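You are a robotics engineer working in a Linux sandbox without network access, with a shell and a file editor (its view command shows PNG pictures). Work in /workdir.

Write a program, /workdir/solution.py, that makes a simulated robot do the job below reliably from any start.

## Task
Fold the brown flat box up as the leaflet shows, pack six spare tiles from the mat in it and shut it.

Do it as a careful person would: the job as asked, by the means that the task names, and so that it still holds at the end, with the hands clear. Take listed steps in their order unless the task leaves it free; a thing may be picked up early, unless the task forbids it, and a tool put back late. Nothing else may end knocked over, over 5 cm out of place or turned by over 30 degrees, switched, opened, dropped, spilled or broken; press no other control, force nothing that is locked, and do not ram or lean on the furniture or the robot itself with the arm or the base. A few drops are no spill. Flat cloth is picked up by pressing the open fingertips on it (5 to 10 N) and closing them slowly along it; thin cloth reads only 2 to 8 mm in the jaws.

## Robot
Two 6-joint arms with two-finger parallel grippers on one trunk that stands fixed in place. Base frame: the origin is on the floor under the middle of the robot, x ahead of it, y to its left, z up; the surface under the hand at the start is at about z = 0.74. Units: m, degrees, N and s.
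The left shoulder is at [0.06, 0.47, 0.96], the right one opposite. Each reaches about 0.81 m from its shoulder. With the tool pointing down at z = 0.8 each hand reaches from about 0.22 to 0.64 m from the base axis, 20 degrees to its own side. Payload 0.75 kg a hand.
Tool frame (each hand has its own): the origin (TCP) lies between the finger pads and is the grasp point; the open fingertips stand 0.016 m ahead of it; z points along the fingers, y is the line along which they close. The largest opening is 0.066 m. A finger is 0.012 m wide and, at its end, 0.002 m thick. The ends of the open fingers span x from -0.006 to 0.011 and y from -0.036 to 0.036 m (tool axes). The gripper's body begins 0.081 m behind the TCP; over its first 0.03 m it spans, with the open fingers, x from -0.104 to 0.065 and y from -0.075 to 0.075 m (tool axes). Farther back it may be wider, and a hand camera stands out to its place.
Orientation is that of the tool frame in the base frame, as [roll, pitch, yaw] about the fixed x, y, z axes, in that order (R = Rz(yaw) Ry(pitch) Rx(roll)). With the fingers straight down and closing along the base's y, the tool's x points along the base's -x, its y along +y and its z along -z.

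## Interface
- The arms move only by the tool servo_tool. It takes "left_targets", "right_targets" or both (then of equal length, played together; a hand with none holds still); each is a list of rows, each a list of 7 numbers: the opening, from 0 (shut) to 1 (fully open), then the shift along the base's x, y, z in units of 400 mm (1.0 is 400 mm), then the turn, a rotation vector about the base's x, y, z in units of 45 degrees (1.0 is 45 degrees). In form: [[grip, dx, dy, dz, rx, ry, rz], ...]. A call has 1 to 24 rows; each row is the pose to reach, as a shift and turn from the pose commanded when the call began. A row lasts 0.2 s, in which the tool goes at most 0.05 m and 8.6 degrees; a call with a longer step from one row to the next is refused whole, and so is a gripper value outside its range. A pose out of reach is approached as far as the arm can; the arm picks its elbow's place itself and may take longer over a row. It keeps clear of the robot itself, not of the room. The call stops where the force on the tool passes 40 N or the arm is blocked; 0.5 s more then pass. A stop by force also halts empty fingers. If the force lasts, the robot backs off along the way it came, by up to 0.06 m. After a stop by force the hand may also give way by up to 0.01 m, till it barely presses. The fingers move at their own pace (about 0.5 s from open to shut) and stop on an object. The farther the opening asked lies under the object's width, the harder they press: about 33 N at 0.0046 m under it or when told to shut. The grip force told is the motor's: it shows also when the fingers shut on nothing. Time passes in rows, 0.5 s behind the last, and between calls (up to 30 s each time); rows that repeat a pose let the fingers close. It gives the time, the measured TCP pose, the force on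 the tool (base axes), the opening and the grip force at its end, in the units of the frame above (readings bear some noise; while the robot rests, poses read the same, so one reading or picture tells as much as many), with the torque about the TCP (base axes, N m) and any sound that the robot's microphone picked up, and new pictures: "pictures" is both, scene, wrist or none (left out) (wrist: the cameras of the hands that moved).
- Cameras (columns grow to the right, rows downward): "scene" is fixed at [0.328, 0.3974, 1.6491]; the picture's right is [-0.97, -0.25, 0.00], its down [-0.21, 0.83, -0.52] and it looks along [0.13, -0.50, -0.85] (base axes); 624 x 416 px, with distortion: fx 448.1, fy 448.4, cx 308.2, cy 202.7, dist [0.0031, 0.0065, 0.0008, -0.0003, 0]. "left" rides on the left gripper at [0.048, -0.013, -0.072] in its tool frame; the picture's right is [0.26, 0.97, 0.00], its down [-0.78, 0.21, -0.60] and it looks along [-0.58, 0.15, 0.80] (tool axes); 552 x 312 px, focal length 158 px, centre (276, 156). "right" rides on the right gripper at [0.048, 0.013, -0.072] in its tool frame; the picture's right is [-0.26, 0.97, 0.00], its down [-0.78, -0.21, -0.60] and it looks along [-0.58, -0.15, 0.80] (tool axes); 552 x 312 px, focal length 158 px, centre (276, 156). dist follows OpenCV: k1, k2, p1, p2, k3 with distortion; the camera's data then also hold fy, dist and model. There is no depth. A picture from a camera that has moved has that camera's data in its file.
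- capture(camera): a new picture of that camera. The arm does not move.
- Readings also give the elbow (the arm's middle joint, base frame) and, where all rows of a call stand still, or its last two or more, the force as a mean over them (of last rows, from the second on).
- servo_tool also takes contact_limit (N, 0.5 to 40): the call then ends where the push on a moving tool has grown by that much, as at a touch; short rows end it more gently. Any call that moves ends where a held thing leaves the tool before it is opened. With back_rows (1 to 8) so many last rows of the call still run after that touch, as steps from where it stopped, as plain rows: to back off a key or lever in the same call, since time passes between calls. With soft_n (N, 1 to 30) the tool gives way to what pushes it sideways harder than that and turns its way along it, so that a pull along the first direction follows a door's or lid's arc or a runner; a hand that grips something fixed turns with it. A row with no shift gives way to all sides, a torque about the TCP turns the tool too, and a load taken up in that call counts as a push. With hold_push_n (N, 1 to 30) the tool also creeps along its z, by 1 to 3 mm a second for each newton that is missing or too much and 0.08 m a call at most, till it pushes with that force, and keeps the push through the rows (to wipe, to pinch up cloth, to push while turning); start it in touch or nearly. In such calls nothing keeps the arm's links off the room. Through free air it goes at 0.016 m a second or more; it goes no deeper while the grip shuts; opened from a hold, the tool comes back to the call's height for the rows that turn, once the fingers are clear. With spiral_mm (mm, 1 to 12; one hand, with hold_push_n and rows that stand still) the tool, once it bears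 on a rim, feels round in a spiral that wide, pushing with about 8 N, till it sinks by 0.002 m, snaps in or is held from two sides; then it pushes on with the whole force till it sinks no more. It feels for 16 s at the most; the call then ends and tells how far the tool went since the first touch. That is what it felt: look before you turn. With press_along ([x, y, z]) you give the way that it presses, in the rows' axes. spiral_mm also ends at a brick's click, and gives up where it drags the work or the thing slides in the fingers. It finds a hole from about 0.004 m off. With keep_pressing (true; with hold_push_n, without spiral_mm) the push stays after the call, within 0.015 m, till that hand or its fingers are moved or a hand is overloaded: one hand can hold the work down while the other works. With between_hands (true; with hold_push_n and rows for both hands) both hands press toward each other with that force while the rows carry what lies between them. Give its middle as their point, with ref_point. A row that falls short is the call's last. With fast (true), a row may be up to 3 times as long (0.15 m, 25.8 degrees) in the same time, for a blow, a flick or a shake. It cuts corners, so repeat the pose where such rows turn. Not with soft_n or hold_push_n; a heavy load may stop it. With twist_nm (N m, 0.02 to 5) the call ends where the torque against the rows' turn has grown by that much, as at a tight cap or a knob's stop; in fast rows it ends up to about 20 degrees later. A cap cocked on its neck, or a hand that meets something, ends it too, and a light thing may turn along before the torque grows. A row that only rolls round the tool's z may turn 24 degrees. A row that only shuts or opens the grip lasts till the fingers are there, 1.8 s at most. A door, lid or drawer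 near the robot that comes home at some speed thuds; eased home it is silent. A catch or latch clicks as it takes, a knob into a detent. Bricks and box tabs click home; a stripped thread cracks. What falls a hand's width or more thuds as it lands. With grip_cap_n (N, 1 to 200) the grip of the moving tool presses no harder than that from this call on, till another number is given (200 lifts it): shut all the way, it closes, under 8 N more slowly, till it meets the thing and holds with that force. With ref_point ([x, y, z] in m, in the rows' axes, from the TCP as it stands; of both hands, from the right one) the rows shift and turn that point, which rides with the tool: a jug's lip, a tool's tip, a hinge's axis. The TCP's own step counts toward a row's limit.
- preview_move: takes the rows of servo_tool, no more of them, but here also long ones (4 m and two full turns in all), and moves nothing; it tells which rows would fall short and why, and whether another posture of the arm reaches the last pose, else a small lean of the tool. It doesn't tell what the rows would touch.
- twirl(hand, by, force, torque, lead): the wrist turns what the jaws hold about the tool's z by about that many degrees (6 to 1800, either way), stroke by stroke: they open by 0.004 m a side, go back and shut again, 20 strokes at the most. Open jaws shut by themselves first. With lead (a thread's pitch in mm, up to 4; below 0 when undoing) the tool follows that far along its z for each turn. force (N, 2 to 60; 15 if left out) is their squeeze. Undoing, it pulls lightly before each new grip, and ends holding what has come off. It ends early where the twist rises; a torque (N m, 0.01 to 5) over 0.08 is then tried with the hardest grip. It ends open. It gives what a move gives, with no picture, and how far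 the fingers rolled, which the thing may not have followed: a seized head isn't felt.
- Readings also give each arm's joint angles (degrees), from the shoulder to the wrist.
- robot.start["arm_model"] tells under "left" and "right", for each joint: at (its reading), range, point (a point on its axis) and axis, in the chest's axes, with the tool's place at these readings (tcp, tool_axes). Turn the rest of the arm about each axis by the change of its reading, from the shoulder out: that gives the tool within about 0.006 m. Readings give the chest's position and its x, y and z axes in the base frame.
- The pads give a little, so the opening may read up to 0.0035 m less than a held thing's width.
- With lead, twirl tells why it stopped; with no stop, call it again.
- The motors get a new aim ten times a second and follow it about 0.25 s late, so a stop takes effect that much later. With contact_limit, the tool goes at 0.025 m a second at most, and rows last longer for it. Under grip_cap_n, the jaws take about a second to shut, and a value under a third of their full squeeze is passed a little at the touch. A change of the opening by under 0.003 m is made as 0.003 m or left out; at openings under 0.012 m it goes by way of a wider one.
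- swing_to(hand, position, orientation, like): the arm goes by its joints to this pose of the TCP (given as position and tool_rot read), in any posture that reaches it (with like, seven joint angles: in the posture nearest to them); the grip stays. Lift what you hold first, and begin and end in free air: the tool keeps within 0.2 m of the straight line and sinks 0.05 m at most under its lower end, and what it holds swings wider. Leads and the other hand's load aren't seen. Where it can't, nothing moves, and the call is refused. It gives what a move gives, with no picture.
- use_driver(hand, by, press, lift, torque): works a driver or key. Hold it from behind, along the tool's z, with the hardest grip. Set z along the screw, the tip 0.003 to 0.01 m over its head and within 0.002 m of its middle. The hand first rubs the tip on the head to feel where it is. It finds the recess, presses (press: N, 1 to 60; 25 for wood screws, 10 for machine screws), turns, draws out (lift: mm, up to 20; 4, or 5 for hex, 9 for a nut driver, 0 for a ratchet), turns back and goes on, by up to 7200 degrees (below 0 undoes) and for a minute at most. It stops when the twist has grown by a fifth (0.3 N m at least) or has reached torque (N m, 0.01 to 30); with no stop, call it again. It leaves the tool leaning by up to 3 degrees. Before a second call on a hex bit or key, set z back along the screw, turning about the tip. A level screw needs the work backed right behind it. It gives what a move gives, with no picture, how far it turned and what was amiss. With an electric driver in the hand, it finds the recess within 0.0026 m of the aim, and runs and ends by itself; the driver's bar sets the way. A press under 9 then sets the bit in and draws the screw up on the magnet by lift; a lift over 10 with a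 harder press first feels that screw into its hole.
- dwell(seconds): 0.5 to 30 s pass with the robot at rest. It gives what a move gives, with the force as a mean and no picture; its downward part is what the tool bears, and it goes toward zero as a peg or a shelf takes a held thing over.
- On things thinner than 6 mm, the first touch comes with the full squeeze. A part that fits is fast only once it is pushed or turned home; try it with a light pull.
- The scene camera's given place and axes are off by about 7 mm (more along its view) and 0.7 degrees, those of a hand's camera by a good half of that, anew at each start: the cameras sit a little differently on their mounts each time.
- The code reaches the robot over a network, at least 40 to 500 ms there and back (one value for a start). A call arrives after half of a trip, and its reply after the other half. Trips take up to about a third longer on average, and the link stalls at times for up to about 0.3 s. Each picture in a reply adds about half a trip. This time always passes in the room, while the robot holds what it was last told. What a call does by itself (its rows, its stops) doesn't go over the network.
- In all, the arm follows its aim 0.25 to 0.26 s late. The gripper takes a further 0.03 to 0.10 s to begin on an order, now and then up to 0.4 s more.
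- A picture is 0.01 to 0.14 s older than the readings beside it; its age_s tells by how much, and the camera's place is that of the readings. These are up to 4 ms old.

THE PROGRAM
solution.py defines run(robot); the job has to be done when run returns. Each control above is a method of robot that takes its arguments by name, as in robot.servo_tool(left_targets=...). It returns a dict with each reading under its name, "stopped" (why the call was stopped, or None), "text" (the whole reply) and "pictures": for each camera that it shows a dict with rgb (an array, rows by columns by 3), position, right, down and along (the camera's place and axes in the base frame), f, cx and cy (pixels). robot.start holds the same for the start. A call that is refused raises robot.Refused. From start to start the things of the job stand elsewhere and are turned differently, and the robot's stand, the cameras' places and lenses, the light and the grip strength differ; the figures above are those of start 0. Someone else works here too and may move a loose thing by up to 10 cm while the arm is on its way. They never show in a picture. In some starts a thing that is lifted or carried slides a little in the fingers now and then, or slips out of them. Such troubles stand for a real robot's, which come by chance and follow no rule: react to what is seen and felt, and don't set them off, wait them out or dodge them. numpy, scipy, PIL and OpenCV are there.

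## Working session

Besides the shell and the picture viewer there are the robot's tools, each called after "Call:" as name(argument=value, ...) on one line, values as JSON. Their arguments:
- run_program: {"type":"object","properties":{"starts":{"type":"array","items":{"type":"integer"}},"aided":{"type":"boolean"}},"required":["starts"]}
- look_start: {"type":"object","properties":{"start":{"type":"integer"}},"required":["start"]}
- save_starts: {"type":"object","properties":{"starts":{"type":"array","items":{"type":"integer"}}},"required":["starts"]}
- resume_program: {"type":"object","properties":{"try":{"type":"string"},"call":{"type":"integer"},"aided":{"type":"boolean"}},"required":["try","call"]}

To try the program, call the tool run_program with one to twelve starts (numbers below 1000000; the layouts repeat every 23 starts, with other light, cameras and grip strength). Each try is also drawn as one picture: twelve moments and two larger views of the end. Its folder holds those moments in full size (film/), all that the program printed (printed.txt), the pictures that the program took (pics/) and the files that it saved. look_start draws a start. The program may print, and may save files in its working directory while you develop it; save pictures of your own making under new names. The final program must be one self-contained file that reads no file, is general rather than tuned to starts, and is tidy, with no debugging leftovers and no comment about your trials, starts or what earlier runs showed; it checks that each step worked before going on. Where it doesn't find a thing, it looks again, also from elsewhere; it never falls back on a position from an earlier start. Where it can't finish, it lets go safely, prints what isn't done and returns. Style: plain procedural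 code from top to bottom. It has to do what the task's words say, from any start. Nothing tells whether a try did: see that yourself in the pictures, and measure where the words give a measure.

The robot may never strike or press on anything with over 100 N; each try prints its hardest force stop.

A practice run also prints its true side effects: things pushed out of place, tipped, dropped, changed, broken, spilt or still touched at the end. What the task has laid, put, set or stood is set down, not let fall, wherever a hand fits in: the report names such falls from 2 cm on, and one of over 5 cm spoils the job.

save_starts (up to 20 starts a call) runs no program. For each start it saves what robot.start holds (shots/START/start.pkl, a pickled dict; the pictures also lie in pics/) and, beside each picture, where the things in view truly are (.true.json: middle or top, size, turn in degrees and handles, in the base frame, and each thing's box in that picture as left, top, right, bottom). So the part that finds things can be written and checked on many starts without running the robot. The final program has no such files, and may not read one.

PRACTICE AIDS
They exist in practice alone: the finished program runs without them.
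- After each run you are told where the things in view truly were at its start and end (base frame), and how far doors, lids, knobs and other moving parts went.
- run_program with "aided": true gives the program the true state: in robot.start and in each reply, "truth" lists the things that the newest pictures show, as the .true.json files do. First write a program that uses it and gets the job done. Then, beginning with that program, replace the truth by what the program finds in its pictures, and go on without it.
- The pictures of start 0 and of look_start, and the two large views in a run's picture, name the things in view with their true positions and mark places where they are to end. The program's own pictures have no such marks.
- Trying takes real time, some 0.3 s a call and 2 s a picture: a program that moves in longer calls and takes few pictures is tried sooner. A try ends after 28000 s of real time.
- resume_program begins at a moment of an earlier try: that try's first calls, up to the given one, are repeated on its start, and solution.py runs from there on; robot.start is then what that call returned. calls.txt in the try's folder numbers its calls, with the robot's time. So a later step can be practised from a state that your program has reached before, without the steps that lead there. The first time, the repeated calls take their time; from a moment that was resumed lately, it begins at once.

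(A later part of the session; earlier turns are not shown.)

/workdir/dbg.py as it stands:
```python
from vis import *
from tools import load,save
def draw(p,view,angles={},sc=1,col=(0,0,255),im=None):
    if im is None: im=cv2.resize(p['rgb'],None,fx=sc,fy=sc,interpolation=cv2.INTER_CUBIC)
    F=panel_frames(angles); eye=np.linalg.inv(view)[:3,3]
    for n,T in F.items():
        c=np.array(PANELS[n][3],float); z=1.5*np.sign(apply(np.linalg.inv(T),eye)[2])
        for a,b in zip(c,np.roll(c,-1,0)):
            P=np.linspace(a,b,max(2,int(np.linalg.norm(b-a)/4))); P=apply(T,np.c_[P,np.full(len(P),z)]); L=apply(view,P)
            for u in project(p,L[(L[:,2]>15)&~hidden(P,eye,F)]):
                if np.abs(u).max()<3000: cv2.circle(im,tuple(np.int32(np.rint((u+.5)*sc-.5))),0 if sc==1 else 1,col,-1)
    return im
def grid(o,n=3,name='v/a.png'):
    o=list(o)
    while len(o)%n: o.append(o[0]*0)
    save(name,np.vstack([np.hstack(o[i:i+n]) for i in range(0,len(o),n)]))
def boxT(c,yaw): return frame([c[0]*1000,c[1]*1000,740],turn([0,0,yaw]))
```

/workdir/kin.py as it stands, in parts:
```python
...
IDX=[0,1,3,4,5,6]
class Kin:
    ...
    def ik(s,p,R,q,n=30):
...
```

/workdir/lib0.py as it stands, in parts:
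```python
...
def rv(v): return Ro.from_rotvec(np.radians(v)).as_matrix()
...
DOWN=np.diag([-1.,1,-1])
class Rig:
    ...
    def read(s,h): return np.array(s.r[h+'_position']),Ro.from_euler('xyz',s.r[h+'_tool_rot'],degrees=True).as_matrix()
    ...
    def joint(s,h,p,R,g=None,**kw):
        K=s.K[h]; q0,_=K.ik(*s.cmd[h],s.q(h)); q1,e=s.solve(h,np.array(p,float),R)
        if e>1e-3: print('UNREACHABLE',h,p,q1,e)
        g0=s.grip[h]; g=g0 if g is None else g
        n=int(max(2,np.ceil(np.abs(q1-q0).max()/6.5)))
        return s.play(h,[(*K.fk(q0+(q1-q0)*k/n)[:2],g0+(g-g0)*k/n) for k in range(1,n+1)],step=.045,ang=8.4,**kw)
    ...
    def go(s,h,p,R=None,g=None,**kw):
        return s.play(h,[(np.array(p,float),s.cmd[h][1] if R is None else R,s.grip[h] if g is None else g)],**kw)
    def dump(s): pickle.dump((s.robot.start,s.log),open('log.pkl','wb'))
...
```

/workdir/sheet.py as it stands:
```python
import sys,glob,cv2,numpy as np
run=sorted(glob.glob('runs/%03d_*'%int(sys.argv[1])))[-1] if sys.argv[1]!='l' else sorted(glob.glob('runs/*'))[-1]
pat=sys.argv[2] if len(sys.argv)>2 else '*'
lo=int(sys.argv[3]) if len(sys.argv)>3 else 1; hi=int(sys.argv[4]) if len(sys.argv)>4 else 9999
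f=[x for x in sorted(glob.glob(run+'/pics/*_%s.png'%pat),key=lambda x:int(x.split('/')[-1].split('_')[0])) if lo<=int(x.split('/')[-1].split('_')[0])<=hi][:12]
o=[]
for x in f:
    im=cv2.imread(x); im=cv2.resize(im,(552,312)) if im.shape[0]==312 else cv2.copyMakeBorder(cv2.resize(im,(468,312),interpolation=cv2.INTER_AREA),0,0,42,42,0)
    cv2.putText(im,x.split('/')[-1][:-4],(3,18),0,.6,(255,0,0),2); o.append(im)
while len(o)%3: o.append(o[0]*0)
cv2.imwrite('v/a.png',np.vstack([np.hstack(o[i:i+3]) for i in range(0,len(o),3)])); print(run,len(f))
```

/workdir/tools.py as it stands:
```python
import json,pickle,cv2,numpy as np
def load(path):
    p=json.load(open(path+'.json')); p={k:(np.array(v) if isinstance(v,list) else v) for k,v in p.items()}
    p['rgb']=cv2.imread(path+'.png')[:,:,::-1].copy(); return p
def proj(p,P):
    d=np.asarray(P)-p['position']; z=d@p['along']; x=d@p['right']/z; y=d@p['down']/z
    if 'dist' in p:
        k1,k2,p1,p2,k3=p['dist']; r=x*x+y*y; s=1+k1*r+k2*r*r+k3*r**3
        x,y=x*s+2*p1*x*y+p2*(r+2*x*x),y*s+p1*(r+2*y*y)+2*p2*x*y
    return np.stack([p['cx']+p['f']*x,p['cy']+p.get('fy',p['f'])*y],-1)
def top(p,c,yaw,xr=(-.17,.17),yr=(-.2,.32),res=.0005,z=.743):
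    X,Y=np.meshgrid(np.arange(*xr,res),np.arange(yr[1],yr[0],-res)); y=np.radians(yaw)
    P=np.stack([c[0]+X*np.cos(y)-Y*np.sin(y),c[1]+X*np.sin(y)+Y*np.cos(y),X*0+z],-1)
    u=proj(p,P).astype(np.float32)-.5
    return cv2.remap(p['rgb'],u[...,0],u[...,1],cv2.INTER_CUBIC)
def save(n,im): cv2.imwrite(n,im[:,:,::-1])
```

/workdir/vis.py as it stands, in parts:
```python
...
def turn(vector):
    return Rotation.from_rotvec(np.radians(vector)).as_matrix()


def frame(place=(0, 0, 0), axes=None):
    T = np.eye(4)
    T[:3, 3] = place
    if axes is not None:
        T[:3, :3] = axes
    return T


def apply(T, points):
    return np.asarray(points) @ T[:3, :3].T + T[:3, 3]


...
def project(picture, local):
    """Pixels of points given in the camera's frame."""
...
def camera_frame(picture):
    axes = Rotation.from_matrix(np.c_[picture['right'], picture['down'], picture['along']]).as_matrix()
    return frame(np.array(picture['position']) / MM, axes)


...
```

```bash
cd /workdir && cat > exp.py <<'E'
def run(robot):
    s=Rig(robot)
    s.go('left',[.30,.30,1.0],DOWN,step=.04)
    P=np.array([.40,-.03,.86])
    s.joint('right',P,DOWN@rv([0,0,0]))
    # left camera looks horizontally toward -y
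    along=np.array([-.58,.15,.80]); down=np.array([-.78,.21,-.60]); right=np.cross(down,along)
    C=Ro.from_matrix(np.c_[right,down,along]).as_matrix()
    W=rv([-25,0,0])@np.c_[[-1,0,0],[0,0,-1],[0,-1,0]]
    W=rv([25,0,0])@np.c_[[-1.,0,0],[0,0,-1],[0,-1,0]]
    R=W@C.T; print(R)
    cam=P+[0,.125,.075]
    s.joint('left',cam-R@[.048,-.013,-.072],R)
    for g in (1,0):
        for a in ((0,45,90,135,180) if g else (180,135,90,0,-90)):
            s.joint('right',P,rv([0,0,a-10])@DOWN,g); s.go('right',P,hold=2)
            robot.capture(camera='left')
    s.dump()
E
cat lib0.py exp.py > solution.py; python3 - <<'E'
import cv2,numpy as np,glob
f=sorted(glob.glob('/workdir/runs/005_start0/pics/*right.png'))
a=cv2.imread(f[3]); 
cv2.imwrite('/workdir/v/a.png',cv2.resize((255*(a/255.)**.6).astype(np.uint8),None,fx=2.5,fy=2.5,interpolation=cv2.INTER_CUBIC))
E
```

```text
(no output)
```

View /workdir/v/a.png

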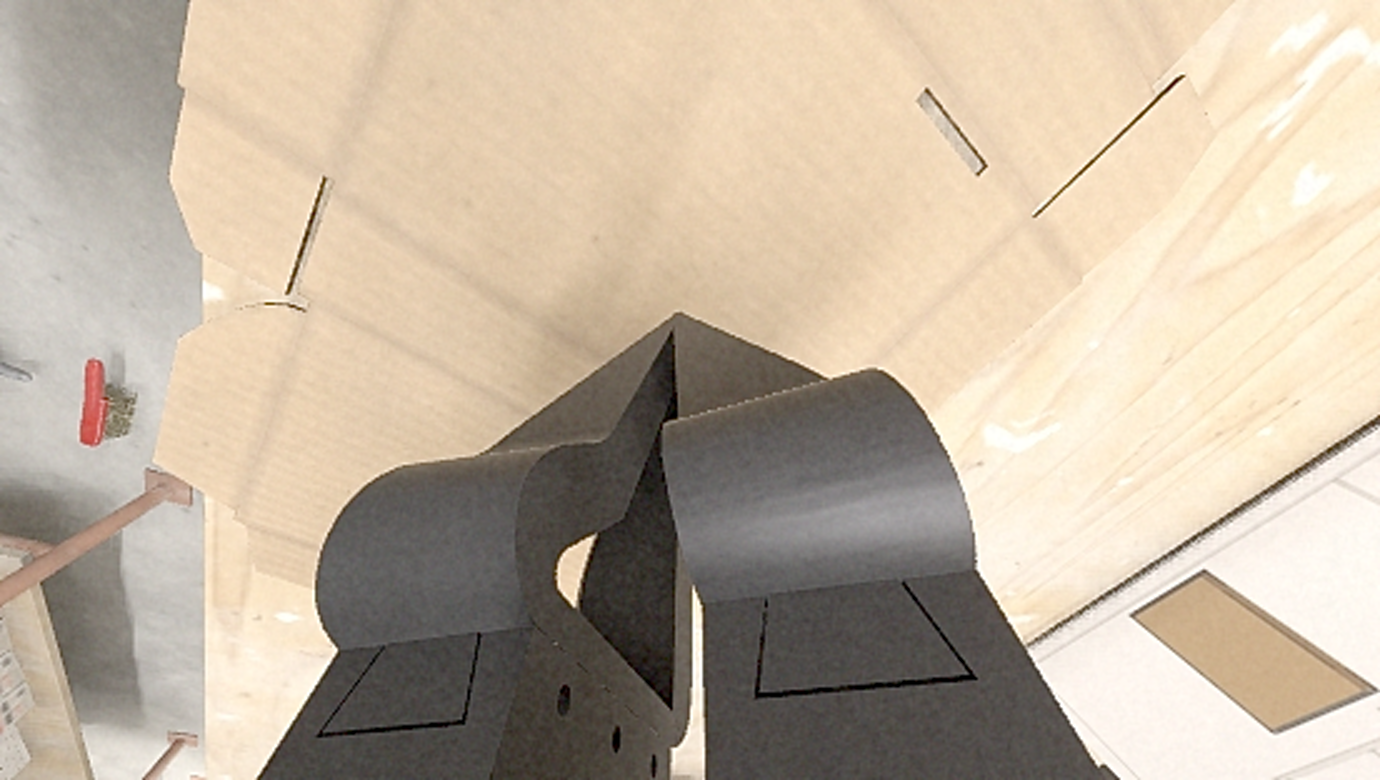

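Call:
run_program(starts=[17], aided=true)

```text
start 17: the program ran to its end; ended at 55 s after 33 calls; force stops 0; side effects: none; picture: runs/014_start17/film.png
truly, at the start (base frame, m): brown flat box middle [0.373, -0.13, 0.741], turned -95.0 degrees; spare tile middle [0.373, 0.157, 0.757], turned 130.0 degrees; brown flat box inside top [0.375, -0.131, 0.743], turned -95.0 degrees; spare tile middle [0.493, 0.158, 0.757], turned 137.0 degrees; spare tile middle [0.553, 0.219, 0.757], turned 139.0 degrees; spare tile middle [0.433, 0.098, 0.757], turned 132.0 degrees; spare tile middle [0.433, 0.217, 0.757], turned 142.0 degrees; spare tile middle [0.493, 0.278, 0.757], turned 129.0 degrees; brown flat box left side middle [0.383, -0.008, 0.741], turned to 0.0 degrees (shut 90.0, open 0.0); brown flat box left front ear middle [0.286, 0.0, 0.741], turned to -0.0 degrees (shut 90.0, open 0.0); brown flat box front wall middle [0.277, -0.122, 0.741], turned to -0.0 degrees (shut 90.0, open 0.0); mat middle [0.463, 0.188, 0.744], turned 135.0 degrees; brown flat box wall top middle [0.253, -0.12, 0.741], turned to -0.0 degrees (shut 90.0, open 0.0); brown flat box left back ear middle [0.478, -0.016, 0.741], turned to 0.0 degrees (shut 90.0, open 0.0); brown flat box inner wall middle [0.228, -0.118, 0.741], turned to 0.0 degrees (shut 90.0, open 0.0); brown flat box back wall middle [0.468, -0.138, 0.741], turned to -0.0 degrees (shut 90.0, open 0.0)
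truly, at the end (base frame, m): brown flat box middle [0.373, -0.13, 0.741], turned -95.0 degrees; spare tile middle [0.373, 0.157, 0.757], turned 130.0 degrees; brown flat box inside top [0.375, -0.131, 0.743], turned -95.0 degrees; spare tile middle [0.493, 0.158, 0.757], turned 137.0 degrees; spare tile middle [0.553, 0.219, 0.757], turned 139.0 degrees; spare tile middle [0.433, 0.098, 0.757], turned 132.0 degrees; brown flat box left side middle [0.383, -0.008, 0.741], turned to 0.0 degrees (shut 90.0, open 0.0); brown flat box left back ear middle [0.478, -0.016, 0.741], turned to 0.0 degrees (shut 90.0, open 0.0); brown flat box back wall middle [0.468, -0.138, 0.741], turned to -0.0 degrees (shut 90.0, open 0.0); brown flat box left front ear middle [0.286, 0.0, 0.741], turned to -0.0 degrees (shut 90.0, open 0.0); brown flat box front wall middle [0.277, -0.122, 0.741], turned to -0.0 degrees (shut 90.0, open 0.0); brown flat box wall top middle [0.253, -0.12, 0.741], turned to -0.0 degrees (shut 90.0, open 0.0); brown flat box left lid wing middle [0.571, -0.033, 0.741], turned to 0.0 degrees (shut 90.0, open 0.0); brown flat box inner wall middle [0.228, -0.118, 0.741], turned to 0.0 degrees (shut 90.0, open 0.0); brown flat box lid middle [0.559, -0.146, 0.741], turned to 0.0 degrees (shut 90.0, open 0.0); mat middle [0.463, 0.188, 0.744], turned 135.0 degrees
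truly, parts that move: brown flat box left side turns from 90 (shut) to 0 (open) degrees: 0 at the start, 0 to 0 on the way, 0 at the end; brown flat box left front ear turns from 90 (shut) to 0 (open) degrees: -0 at the start, -0 to -0 on the way, -0 at the end; brown flat box front wall turns from 90 (shut) to 0 (open) degrees: -0 at the start, -0 to -0 on the way, -0 at the end; brown flat box wall top turns from 90 (shut) to 0 (open) degrees: -0 at the start, -0 to -0 on the way, -0 at the end; brown flat box left back ear turns from 90 (shut) to 0 (open) degrees: 0 at the start, 0 to 0 on the way, 0 at the end; brown flat box inner wall turns from 90 (shut) to 0 (open) degrees: 0 at the start, 0 to 0 on the way, 0 at the end; brown flat box back wall turns from 90 (shut) to 0 (open) degrees: -0 at the start, -0 to -0 on the way, -0 at the end; brown flat box left lid wing turns from 90 (shut) to 0 (open) degrees: 0 at the start, 0 to 0 on the way, 0 at the end
[[-0.2565 -0.9665 -0.0048]
 [ 0.1975 -0.0476 -0.9792]
 [ 0.9461 -0.2521  0.203 ]]
```

```bash
cd /workdir && python3 sheet.py l left && cat runs/014*/calls.txt | head -5 && ls runs/014*/pics
```

```text
runs/014_start17 10
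1 1.5 s servo_tool
2 3.5 s servo_tool
3 8.4 s servo_tool
4 9.8 s servo_tool
5 11.3 s servo_tool
000_left.json
000_left.png
000_right.json
000_right.png
000_scene.json
000_scene.png
007_left.json
007_left.png
011_left.json
011_left.png
015_left.json
015_left.png
018_left.json
018_left.png
022_left.json
022_left.png
026_left.json
026_left.png
030_left.json
030_left.png
033_left.json
033_left.png
037_left.json
037_left.png
041_left.json
041_left.png
```

View /workdir/v/a.png

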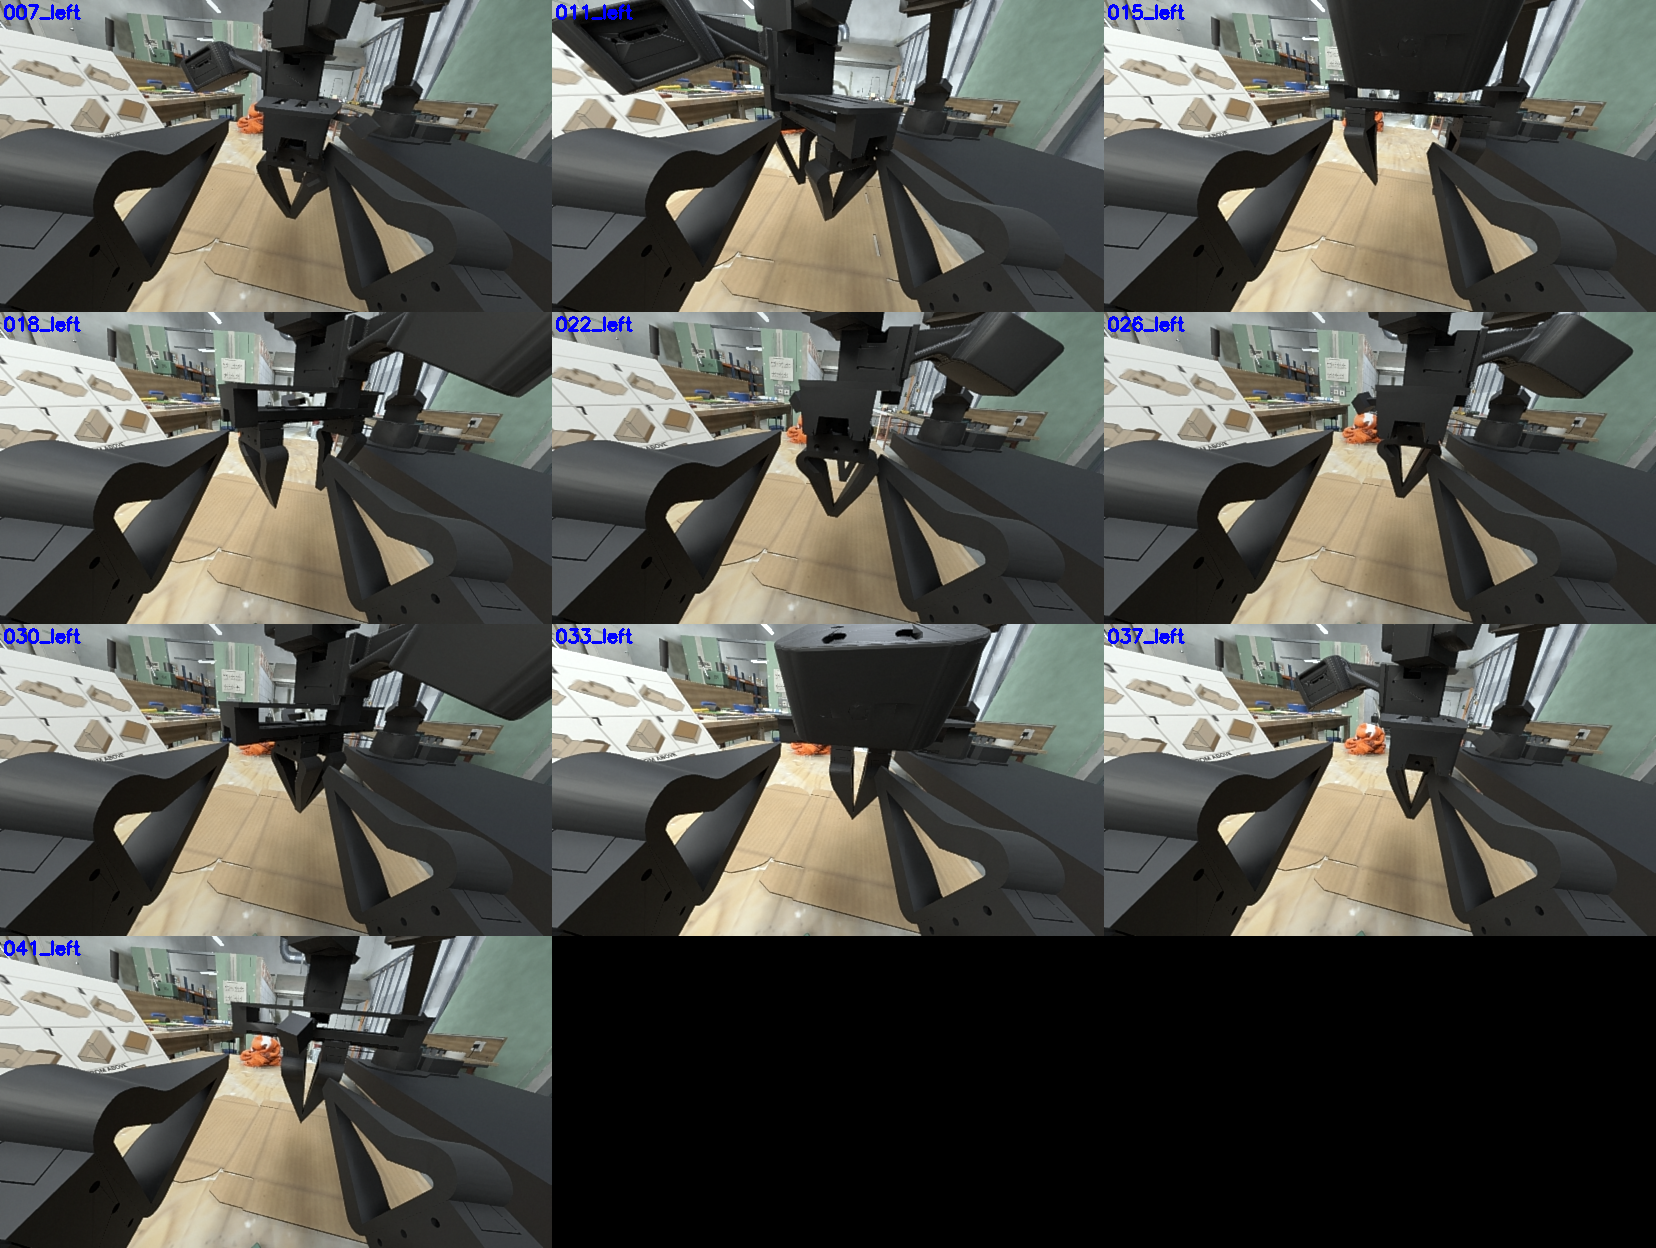

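```bash
cd /workdir && cat > t3.py <<'E'
from dbg import *
import pickle
st,log=pickle.load(open('runs/014_start17/log.pkl','rb'))
calls=[l.split()[-1] for l in open('runs/014_start17/calls.txt')]
it=iter(log); last=None; R=[]
for c in calls:
    if c=='servo_tool': last=next(it)[2]
    else: R.append(last)
import glob
F=sorted(glob.glob('runs/014_start17/pics/*_left.png'))[1:]
o=[]
for i,ax,off in ((2,1,0),(7,1,0),(4,0,-33),(5,0,0),(8,0,0),(9,1,0)):
    p=load(F[i][:-4]); r=R[i]
    T=frame(np.array(r['right_position'])*1000,Rotation.from_euler('xyz',r['right_tool_rot'],degrees=True).as_matrix())
    V=np.linalg.inv(camera_frame(p))@T; e=np.linalg.inv(V)[:3,3]; print(e)
    A,Z=np.meshgrid(np.arange(-70,70,.25),np.arange(-110,35,.25)); P=np.zeros(A.shape+(3,)); P[...,ax]=A;P[...,2]=Z;P[...,1-ax]=abs(off)*np.sign(e[1-ax])
    u=project(p,apply(V,P)).astype(np.float32); im=cv2.remap((255*(p['rgb']/255.)**.55).astype(np.uint8),u,None,cv2.INTER_CUBIC)
    for k in range(-60,70,20):
        for z in range(-100,35,20): cv2.circle(im,((k+70)*4,(z+110)*4),3 if k==0 and z==0 else 1,(255,0,0),-1)
    o.append(im)
grid(o)
E
python3 t3.py
```

```text
[-128.09744364   26.86723776  -80.58248238]
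[-126.05515968   25.14953106  -89.83255427]
[ -38.22065573 -121.05220608  -78.01637571]
[ -26.88016816 -124.37626615  -79.06434707]
[ 19.07236651 128.58222081 -89.52182598]
[127.18488916 -22.07835066 -77.3210864 ]
```

View /workdir/v/a.png

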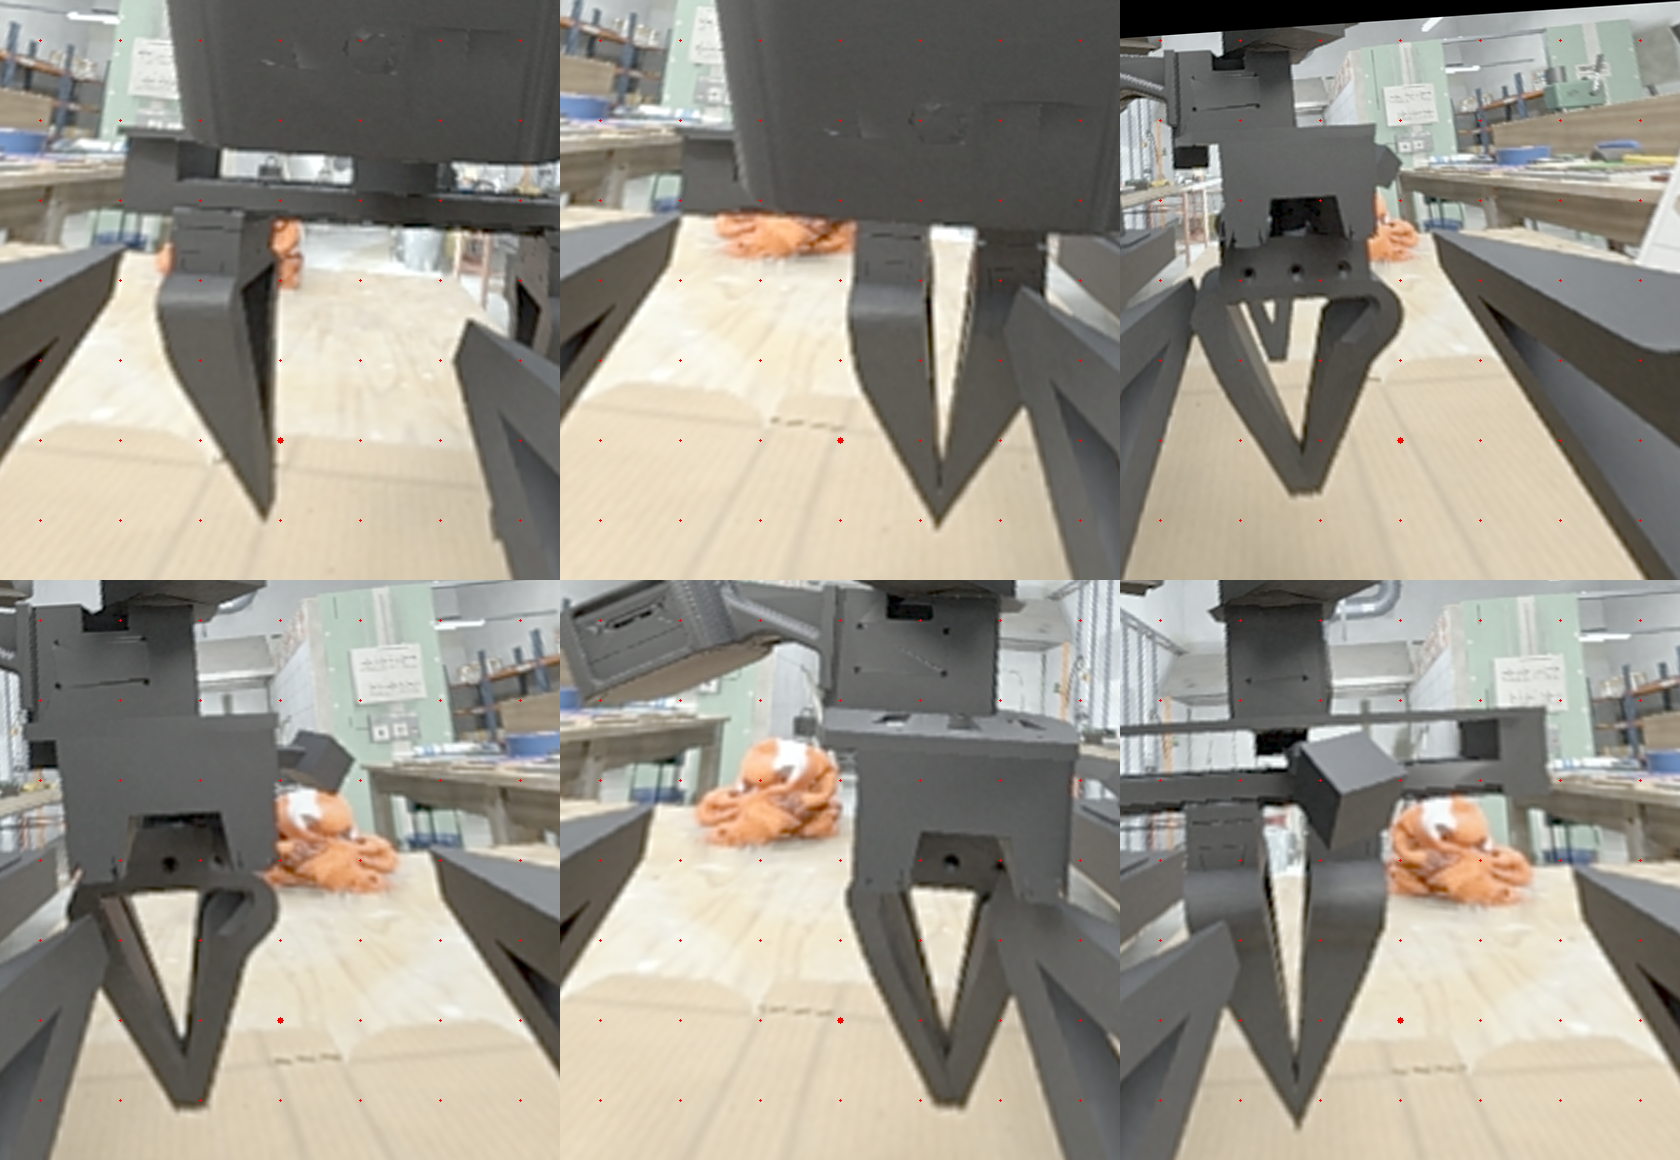

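```bash
cd /workdir
cat > t4.py <<'E'
from dbg import *
import pickle
o=[]
for run,idx in (('007_start0',None),('013_start17',None),('010_start17',None),('011_start17',None)):
    st,log=pickle.load(open('runs/%s/log.pkl'%run,'rb'))
    for i,(h,c,r) in enumerate(log):
        for k,p in r['pictures'].items():
            if k!='scene': print(run,i,k,r[k+'_finger_gap'])
E
python3 t4.py; python3 - <<'E'
import sys; sys.path.insert(0,'/workdir')
from dbg import *
import pickle
o=[]
for s in (5,17,20):
  st=pickle.load(open('/workdir/shots/%d/start.pkl'%s,'rb'))
  for h in ('left','right'):
    p=st['pictures'][h]; im=cv2.resize((255*(p['rgb']/255.)**.6).astype(np.uint8),None,fx=4,fy=4,interpolation=cv2.INTER_CUBIC)
    T=frame(np.array(st[h+'_position'])*1000,Rotation.from_euler('xyz',st[h+'_tool_rot'],degrees=True).as_matrix())
    V=np.linalg.inv(camera_frame(p))@T
    for y in (-33,33):
        for x,z in ((-4,16),(0,16),(4,16),(0,0)):
            u=project(p,apply(V,[x,y,z])); cv2.circle(im,tuple(np.int32((u+.5)*4)),2,(255,0,0),-1)
    o.append(im[90*4:200*4,170*4:390*4])
grid(o,2,'/workdir/v/a.png')
E
```

```text
007_start0 8 right 0.066
007_start0 9 right 0.0558
007_start0 10 right 0.0479
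007_start0 11 right 0.0464
007_start0 12 right 0.0457
007_start0 13 right 0.0393
007_start0 14 right 0.0258
007_start0 15 right 0.0128
007_start0 16 right 0.0
007_start0 17 right 0.0
007_start0 18 right 0.0394
007_start0 19 right 0.0587
013_start17 10 right 0.0304
013_start17 15 right 0.0294
013_start17 17 right 0.0587
013_start17 18 right 0.0591
010_start17 15 right 0.0
010_start17 20 right 0.0
010_start17 24 right 0.0
010_start17 30 right 0.0
011_start17 8 right 0.066
011_start17 12 right 0.0299
011_start17 14 right 0.0584
011_start17 15 right 0.0591
```

View /workdir/v/a.png

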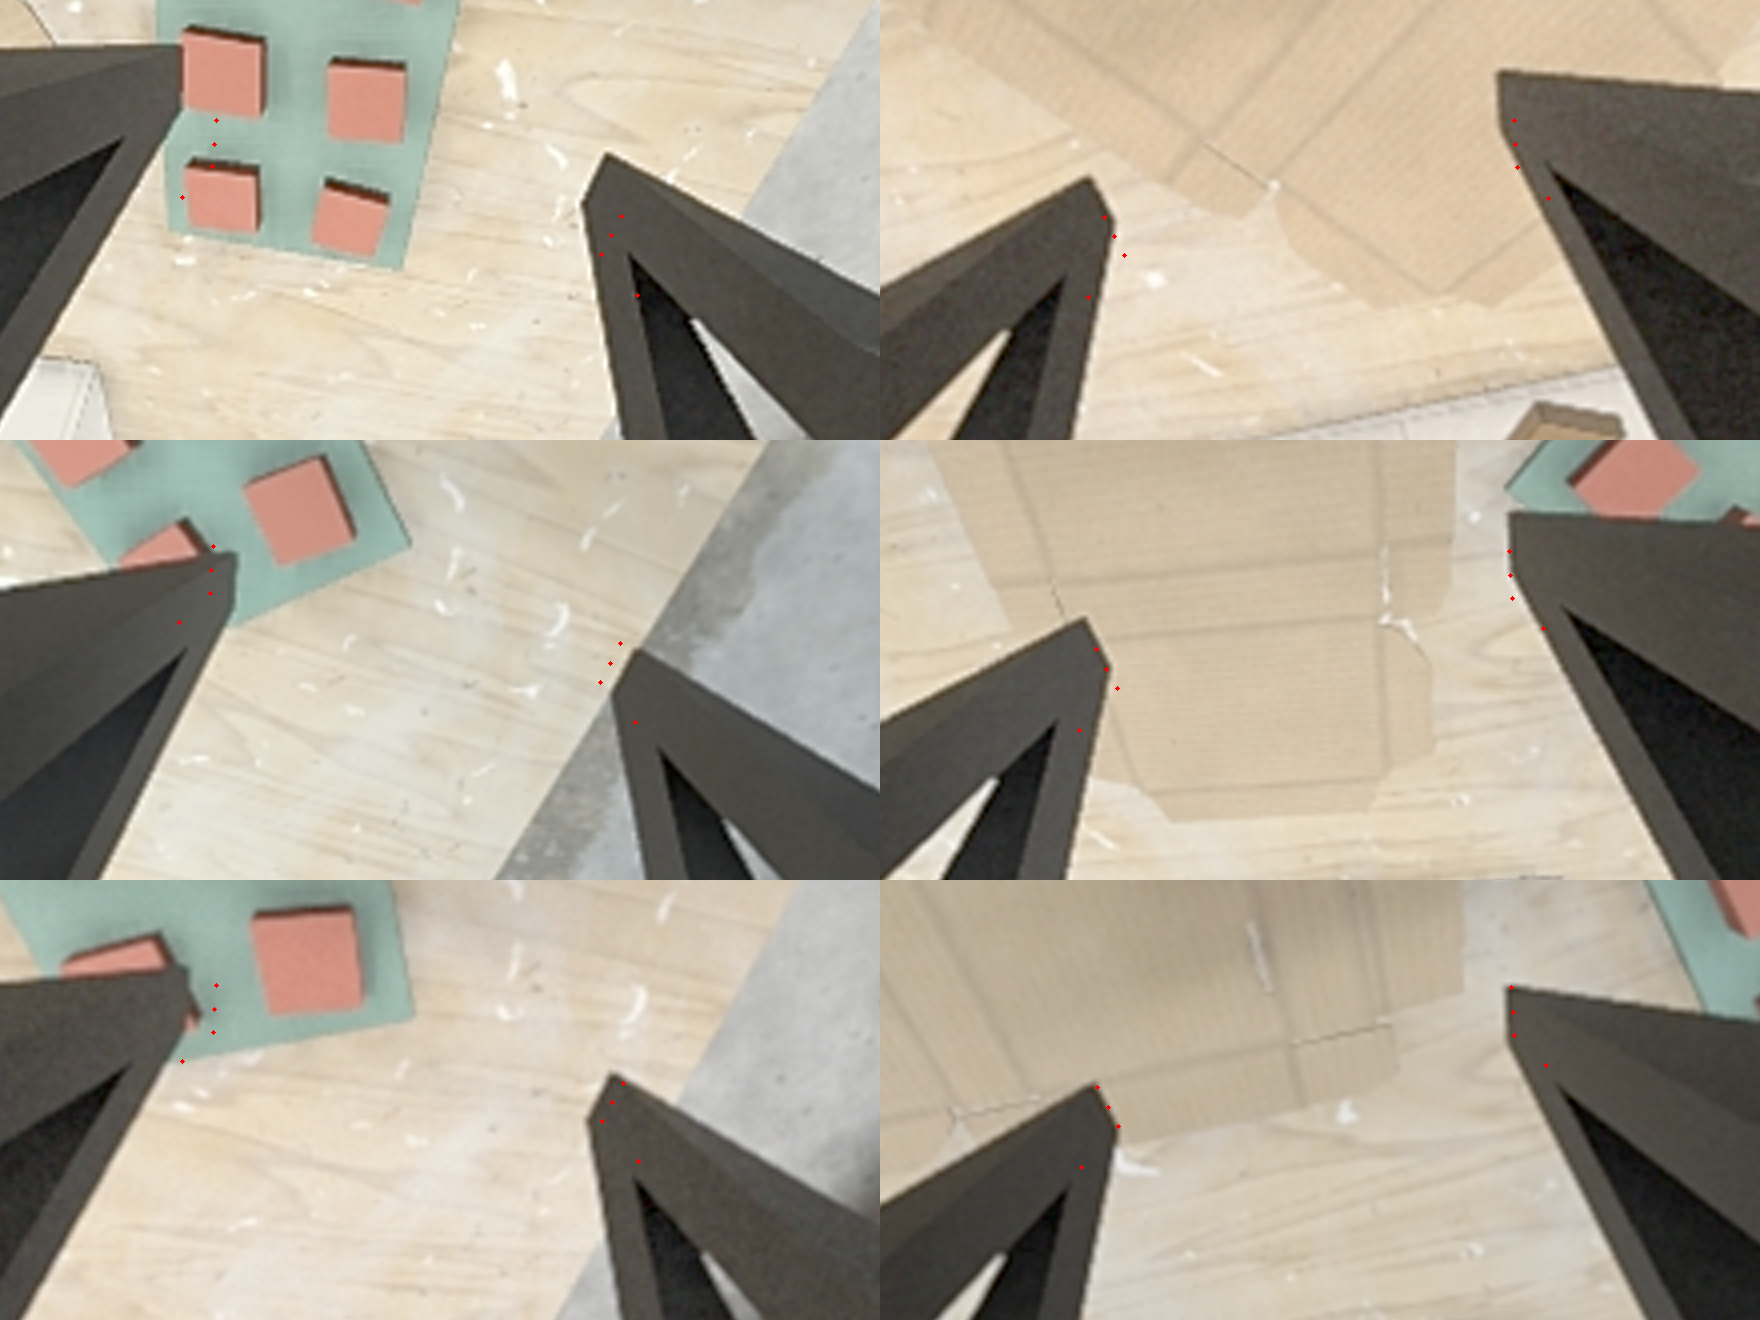

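```bash
cd /workdir && cat > t5.py <<'E'
from dbg import *
import pickle
from scipy.optimize import least_squares
np.set_printoptions(precision=2,suppress=True,linewidth=200)
def outline(sh,gap):
    x0,x1,a0,b0,a1,b1,t,z=sh; d=np.linspace(2,26,9)[:,None]; P=[];W=[]
    for s in(1,-1):
        m=np.array([1,s,1])
        for p,w in ((np.array([x1,gap/2+t,z])+d*[a1,b1,-1],np.array([a1,b1,-1])),(np.array([x0,gap/2,z])+d*[-a0,b0,-1],-np.array([-a0,b0,-1])),(np.linspace([x0+2,gap/2,z],[x1-2,gap/2,z],4),np.array([1.,0,0]))):
            P.append(p*m); W.append(np.tile(w*m*s,(len(p),1)))
    return np.vstack(P),np.vstack(W)
def samp(g,u): return cv2.remap(g,u.astype(np.float32).reshape(len(u),-1,2),None,cv2.INTER_LINEAR).reshape(u.shape[:-1])
D=[]
for s in range(23):
  st=pickle.load(open('/workdir/shots/%d/start.pkl'%s,'rb'))
  for h in ('left','right'):
    p=st['pictures'][h]
    T=frame(np.array(st[h+'_position'])*1000,Rotation.from_euler('xyz',st[h+'_tool_rot'],degrees=True).as_matrix())
    D.append([p,np.linalg.inv(T)@camera_frame(p),st[h+'_finger_gap']*1000,np.zeros(6)])
print(D[0][1],D[1][1],D[2][1],[d[0]['f'] for d in D[:12]])
sh=np.array([-4,4,.38,0,.38,.47,.3,16])
def pix(p,M,m,P): return project(p,apply(np.linalg.inv(frame(M[:3,3]+m[:3],turn(m[3:])@M[:3,:3])),P))
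sig=np.array([3,3,3,.4,.4,.4])
for it in range(4):
    obs=[]
    for d in D:
        p,M,gap,m=d; g=np.log(p['rgb'].astype(np.float32).mean(2)+10); P,W=outline(sh,gap)
        u=pix(p,M,m,P); a=pix(p,M,m,P+W)-u; n=a[:,::-1]*[1,-1]/np.linalg.norm(a,axis=1)[:,None]
        if it==0:
            best=None; gs=cv2.GaussianBlur(g,(0,0),1.5)
            for dz in (-6,-3,0,3,6):
                u=pix(p,M,np.array([0,0,dz,0,0,0]),P)
                S=np.stack(np.meshgrid(np.arange(-25,26),np.arange(-25,26)),-1).reshape(-1,1,2)
                v=np.minimum(samp(gs,u+S-2*n)-samp(gs,u+S+2*n),.7).sum(1)
                if best is None or v.max()>best[0]: best=(v.max(),u+S[v.argmax()])
            u=best[1]
        o=np.arange(-5,5.1,.25); pr=-np.gradient(samp(cv2.GaussianBlur(np.exp(g),(0,0),.7),u[:,None]+n[:,None]*o[:,None]),axis=1)
        w=np.maximum(pr-.5*pr.max(1,keepdims=True),0); e=(w*o).sum(1)/(w.sum(1)+1e-9); ok=pr.max(1)>3
        U=u+n*e[:,None]; obs.append((U,n,ok))
        r=least_squares(lambda m:np.r_[((pix(p,M,m,P)-U)*n).sum(1)*ok/.3,m/sig],m,loss='soft_l1'); d[3]=r.x
    def res(z):
        out=[]
        for i,(d,(U,n,ok)) in enumerate(zip(D,obs)):
            m=z[8+6*i:14+6*i]; out+= [((pix(d[0],d[1],m,outline(z[:8],d[2])[0])-U)*n).sum(1)*ok/.3,m/sig]
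        return np.concatenate(out)
    from scipy.sparse import lil_matrix
    S=lil_matrix((50*len(D),8+6*len(D))); S[:,:8]=1
    for i in range(len(D)): S[50*i:50*i+50,8+6*i:14+6*i]=1
    r=least_squares(res,np.r_[sh,np.concatenate([d[3] for d in D])],loss='soft_l1',jac_sparsity=S,max_nfev=25,x_scale='jac')
    sh=r.x[:8]; Ms=r.x[8:].reshape(-1,6)
    for d,m in zip(D,Ms): d[3]=m
    print(sh,Ms.mean(0),Ms.std(0),np.median(np.abs(r.fun))*.3)
print(Ms[:6], np.abs(r.fun.reshape(-1,50)).mean(1))
E
python3 t5.py
cat > t6.py <<'E'
from kin import *
import pickle,glob
np.set_printoptions(precision=2,suppress=True,linewidth=200)
for run in ('005_start0','014_start17'):
    st,log=pickle.load(open('runs/%s/log.pkl'%run,'rb')); K={h:Kin(st['arm_model'][h]) for h in('left','right')}
    last={h:np.array(st[h+'_joint angles'])[IDX] for h in K}
    for h,c,r in log[:22]:
        q=np.array(r[h+'_joint angles'])[IDX]; qc,e=K[h].ik(*c,q)
        print(h[0],'dq',q-last[h],'e',qc-q); last[h]=q
E
python3 t6.py
```

```text
[[  0.26  -0.78  -0.58  47.62]
 [  0.97   0.21   0.15 -12.57]
 [ -0.    -0.6    0.8  -73.48]
 [  0.     0.     0.     1.  ]] [[ -0.26  -0.78  -0.58  47.38]
 [  0.97  -0.21  -0.15  12.84]
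 [  0.    -0.6    0.8  -71.4 ]
 [  0.     0.     0.     1.  ]] [[  0.26  -0.78  -0.58  48.57]
 [  0.97   0.21   0.15 -13.  ]
 [ -0.    -0.6    0.8  -73.6 ]
 [  0.     0.     0.     1.  ]] [157.8, 157.8, 157.8, 157.8, 157.8, 157.8, 157.8, 157.8, 157.8, 157.8, 157.8, 157.8]
[  4.16  13.1    0.31  -0.03   0.18   1.6  -13.76  15.82] [ 0.89  1.93  0.64 -0.01  0.02  0.02] [5.9  9.24 9.27 0.65 0.64 1.  ] 0.0
[ 6.38  8.39  0.17 -0.14  0.48 -0.78 33.4  14.53] [ 0.95  1.79  2.18  0.02  0.38 -0.11] [ 5.68  8.4  12.45  1.37  2.27  1.36] 0.0
[ 7.23 11.88 -0.08 -0.21  0.36 -0.55 26.97 14.62] [ 0.15  1.43  0.69 -0.1   0.38  0.05] [ 5.18  9.46 10.44  3.47  2.2   0.51] 0.0
[ 3.67 11.25 -0.4  -0.19  0.35 -0.82 38.19 15.25] [ 0.23  1.23 -1.6  -0.74 -0.28  0.46] [ 5.93  8.99 10.94  3.4   2.61  2.33] 0.0
[[  1.88  24.41  -8.95   5.78  -0.12  -3.17]
 [ 14.07   2.43   2.69  -7.18 -11.22  -0.45]
 [ -1.63   7.22 -39.06   0.56   6.87   5.94]
 [ -1.41   0.14   2.15   0.45   0.2    0.14]
 [  3.58  -1.51 -18.86 -10.37  -0.1    0.89]
 [ -0.     0.     0.     0.     0.     0.  ]] [1.73 2.1  1.28 0.69 0.9  0.   0.44 0.24 1.33 0.49 0.64 0.   1.48 0.36 0.16 0.   0.82 0.28 1.51 0.23 0.67 0.12 1.25 1.54 0.39 1.43 1.31 1.08 1.42 0.09 0.74 0.24 0.95 0.94 0.44 0.18 2.14 1.38 0.
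 0.78 0.35 0.34 0.45 0.4  0.22 0.64]
l dq [-27.2 -38.8  41.8   0.3  -3.5 -27.2] e [-0.24 -0.75  1.37 -0.28 -0.78 -0.19]
r dq [  0.    5.1  25.6   0.1 -31.7  -0.1] e [ 0.02  1.5  -0.74 -0.07  0.17  0.02]
r dq [ -22.6    6.7   -7.    -9.6   19.8 -129.1] e [ 0.32 -0.17  0.78 -0.81 -2.29  0.72]
r dq [ -3.1   0.9  -1.   -1.6   2.7 -18.8] e [ 0.07 -0.32  0.95 -0.77 -2.39  0.26]
r dq [ -0.1   7.3   2.9  -0.3 -10.5   1.7] e [ 0.17  0.07  1.26 -0.92 -2.56  0.87]
r dq [0.  0.1 0.  0.  0.  0. ] e [ 0.17 -0.03  1.26 -0.92 -2.56  0.87]
r dq [-0.1  0.5 -0.1  0.  -0.1  0. ] e [ 0.34  0.12  0.45 -0.88 -2.18  0.87]
r dq [ 0.   0.1  1.2  0.  -0.6  0.2] e [ 0.34 -1.07  1.32 -0.94 -2.54  0.88]
r dq [ 1.1 -1.5  7.8  0.  -5.3  2.1] e [ 0.54 -1.48  1.01 -0.88 -2.5   1.07]
r dq [ 0.  -9.9 -2.5  0.5 12.6 -2.2] e [ 0.54 -1.95  0.18 -0.58 -1.67  0.37]
r dq [ 10.1  -3.1   1.8   1.3  -9.  127.5] e [ 0.35 -0.47 -0.41 -0.46 -0.04  0.67]
r dq [ 10.7  -0.6   0.5  -0.3  -5.3 128.9] e [-0.44 -1.49  0.3   1.25 -2.12 -0.42]
r dq [ 1.   0.  -0.1  0.2 -0.4 13. ] e [-0.45 -1.65  0.52  1.19 -2.45 -0.64]
r dq [ 0.   1.7  1.5 -0.2 -5.6  0.9] e [-0.45  0.27  1.3   0.93 -2.68 -0.54]
r dq [ 0.   0.1  0.1  0.  -0.1  0. ] e [-0.45  0.17  1.2   0.93 -2.58 -0.54]
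r dq [-0.1  0.1  0.   0.   0.   0. ] e [-0.75  0.12  0.94  0.91 -2.43 -0.95]
r dq [-0.4  0.8 -0.2 -0.1 -0.1 -0.3] e [-0.75  0.24  0.43  0.96 -2.58 -1.  ]
r dq [ 0.2 -0.3  2.2  0.  -0.8  0.3] e [-0.34 -1.51  1.11  0.94 -2.53 -0.57]
r dq [ 0.  -3.5 -1.4  0.3  5.3 -0.6] e [-0.34 -1.74  0.22  1.13 -1.88 -1.01]
r dq [ -28.7   -1.7    1.6   19.4   -8.3 -117. ] e [-0.21 -0.48 -0.64  0.44  0.45 -0.64]
r dq [ -0.1   5.5   3.9   1.7 -11.   -2.7] e [-0.11  1.53 -0.96  0.33  0.57 -0.58]
r dq [ 0.   0.   0.1  0.  -0.1  0. ] e [-0.11  1.53 -1.06  0.33  0.67 -0.58]
l dq [ 16.2 -15.8  20.6  -0.1  -4.5  16.5] e [ 0.11 -1.03  0.67  0.03 -0.5  -0.13]
r dq [ -2.9  10.4  12.5   0.  -24.7  -2.9] e [-0.3   1.56 -1.66  0.04  1.03 -0.25]
l dq [  2.9  56.4 -12.7 127.    2.4 -23.1] e [-0.72  2.44 -2.16  0.83  1.18 -1.25]
r dq [-0.8  1.6  0.3 -0.2  0.2  9.7] e [ 0.5  -0.05 -1.95  0.24  0.82  0.05]
r dq [ 0.   0.   0.1 -0.1 -0.4  0.3] e [ 0.5  -0.04 -2.06  0.34  1.22 -0.25]
r dq [ -0.9  -0.1  -0.1   0.3  -0.2 -40.3] e [ 1.4   0.05 -1.94  0.01  1.44 -4.94]
r dq [-0.1  0.  -0.1  0.   0.  -1.3] e [ 1.5   0.05 -1.84  0.01  1.44 -3.64]
r dq [  0.9   0.   -1.5   1.4   2.7 -49.2] e [ 0.6   0.03 -0.32 -1.42 -1.28  0.57]
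r dq [ 0.   0.1 -0.2  0.   0.1 -0.1] e [ 0.6  -0.06 -0.12 -1.42 -1.37  0.67]
r dq [  0.1   0.7  -2.1  -0.3   1.9 -44.6] e [ 0.5  -0.77  2.   -1.15 -3.31  0.27]
r dq [ 0.   0.  -0.1  0.   0.1 -0.1] e [ 0.5  -0.77  2.1  -1.15 -3.41  0.37]
r dq [ -0.1   0.4  -0.7  -1.1   0.5 -43.2] e [ 0.6  -1.18  2.8  -0.04 -3.95 -1.44]
r dq [ 0.   0.  -0.1 -0.1  0.  -0.4] e [ 0.6  -1.18  2.9   0.06 -3.95 -1.04]
r dq [ 0.4  0.2 -0.3  0.2  0.4 -1. ] e [ 0.2  -1.38  3.2  -0.14 -4.35 -0.04]
r dq [0.1 0.  0.1 0.  0.  0. ] e [ 0.1  -1.38  3.1  -0.14 -4.35 -0.04]
r dq [-0.1  0.1  0.5  0.6 -0.6 44.2] e [ 0.2  -1.47  2.6  -0.75 -3.71  0.77]
r dq [ 0.   0.   0.1  0.1 -0.2  0.1] e [ 0.2  -1.47  2.5  -0.85 -3.51  0.67]
r dq [-0.2  0.   1.9  0.6 -2.  44.8] e [ 0.4  -1.47  0.58 -1.42 -1.48  0.87]
r dq [ 0.  -0.1  0.1  0.  -0.1  0.1] e [ 0.4  -1.36  0.48 -1.42 -1.37  0.77]
r dq [ 0.6 -1.3  2.7 -1.4 -2.3 90.4] e [-0.2  -0.05 -2.25  0.04  0.92  0.35]
r dq [ 0.   0.  -0.1  0.   0.   0.2] e [-0.2  -0.04 -2.16  0.04  0.92  0.15]
r dq [ 0.2 -0.1 -2.4 -1.5  2.7 90.6] e [-0.41  0.04  0.27  1.52 -1.85 -0.45]
```

```bash
cd /workdir && sed -i 's/n=a\[:,::-1\]\*\[1,-1\]/n=a[:,::-1]*[-1,1]/' t5.py && python3 - <<'E'
import sys; sys.path.insert(0,'/workdir')
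src=open('/workdir/t5.py').read().split('sig=np.array')[0].replace('print(','(')
exec(src)
p,M,gap,m=D[1]; P,W=outline(sh,gap); u=pix(p,M,m,P); a=pix(p,M,m,P+W)-u; n=a[:,::-1]*[-1,1]/np.linalg.norm(a,axis=1)[:,None]
for i in (4,13,19,26,35,41): print(u[i],n[i])
E
```

```text
[349.38 114.77] [0.09 1.  ]
[336.2  148.51] [ 0.94 -0.35]
[328.51 123.89] [ 1.   -0.07]
[202.44 149.45] [0.34 0.94]
[227.9  170.93] [-1.   -0.08]
[227.41 147.34] [-0.88  0.47]
```

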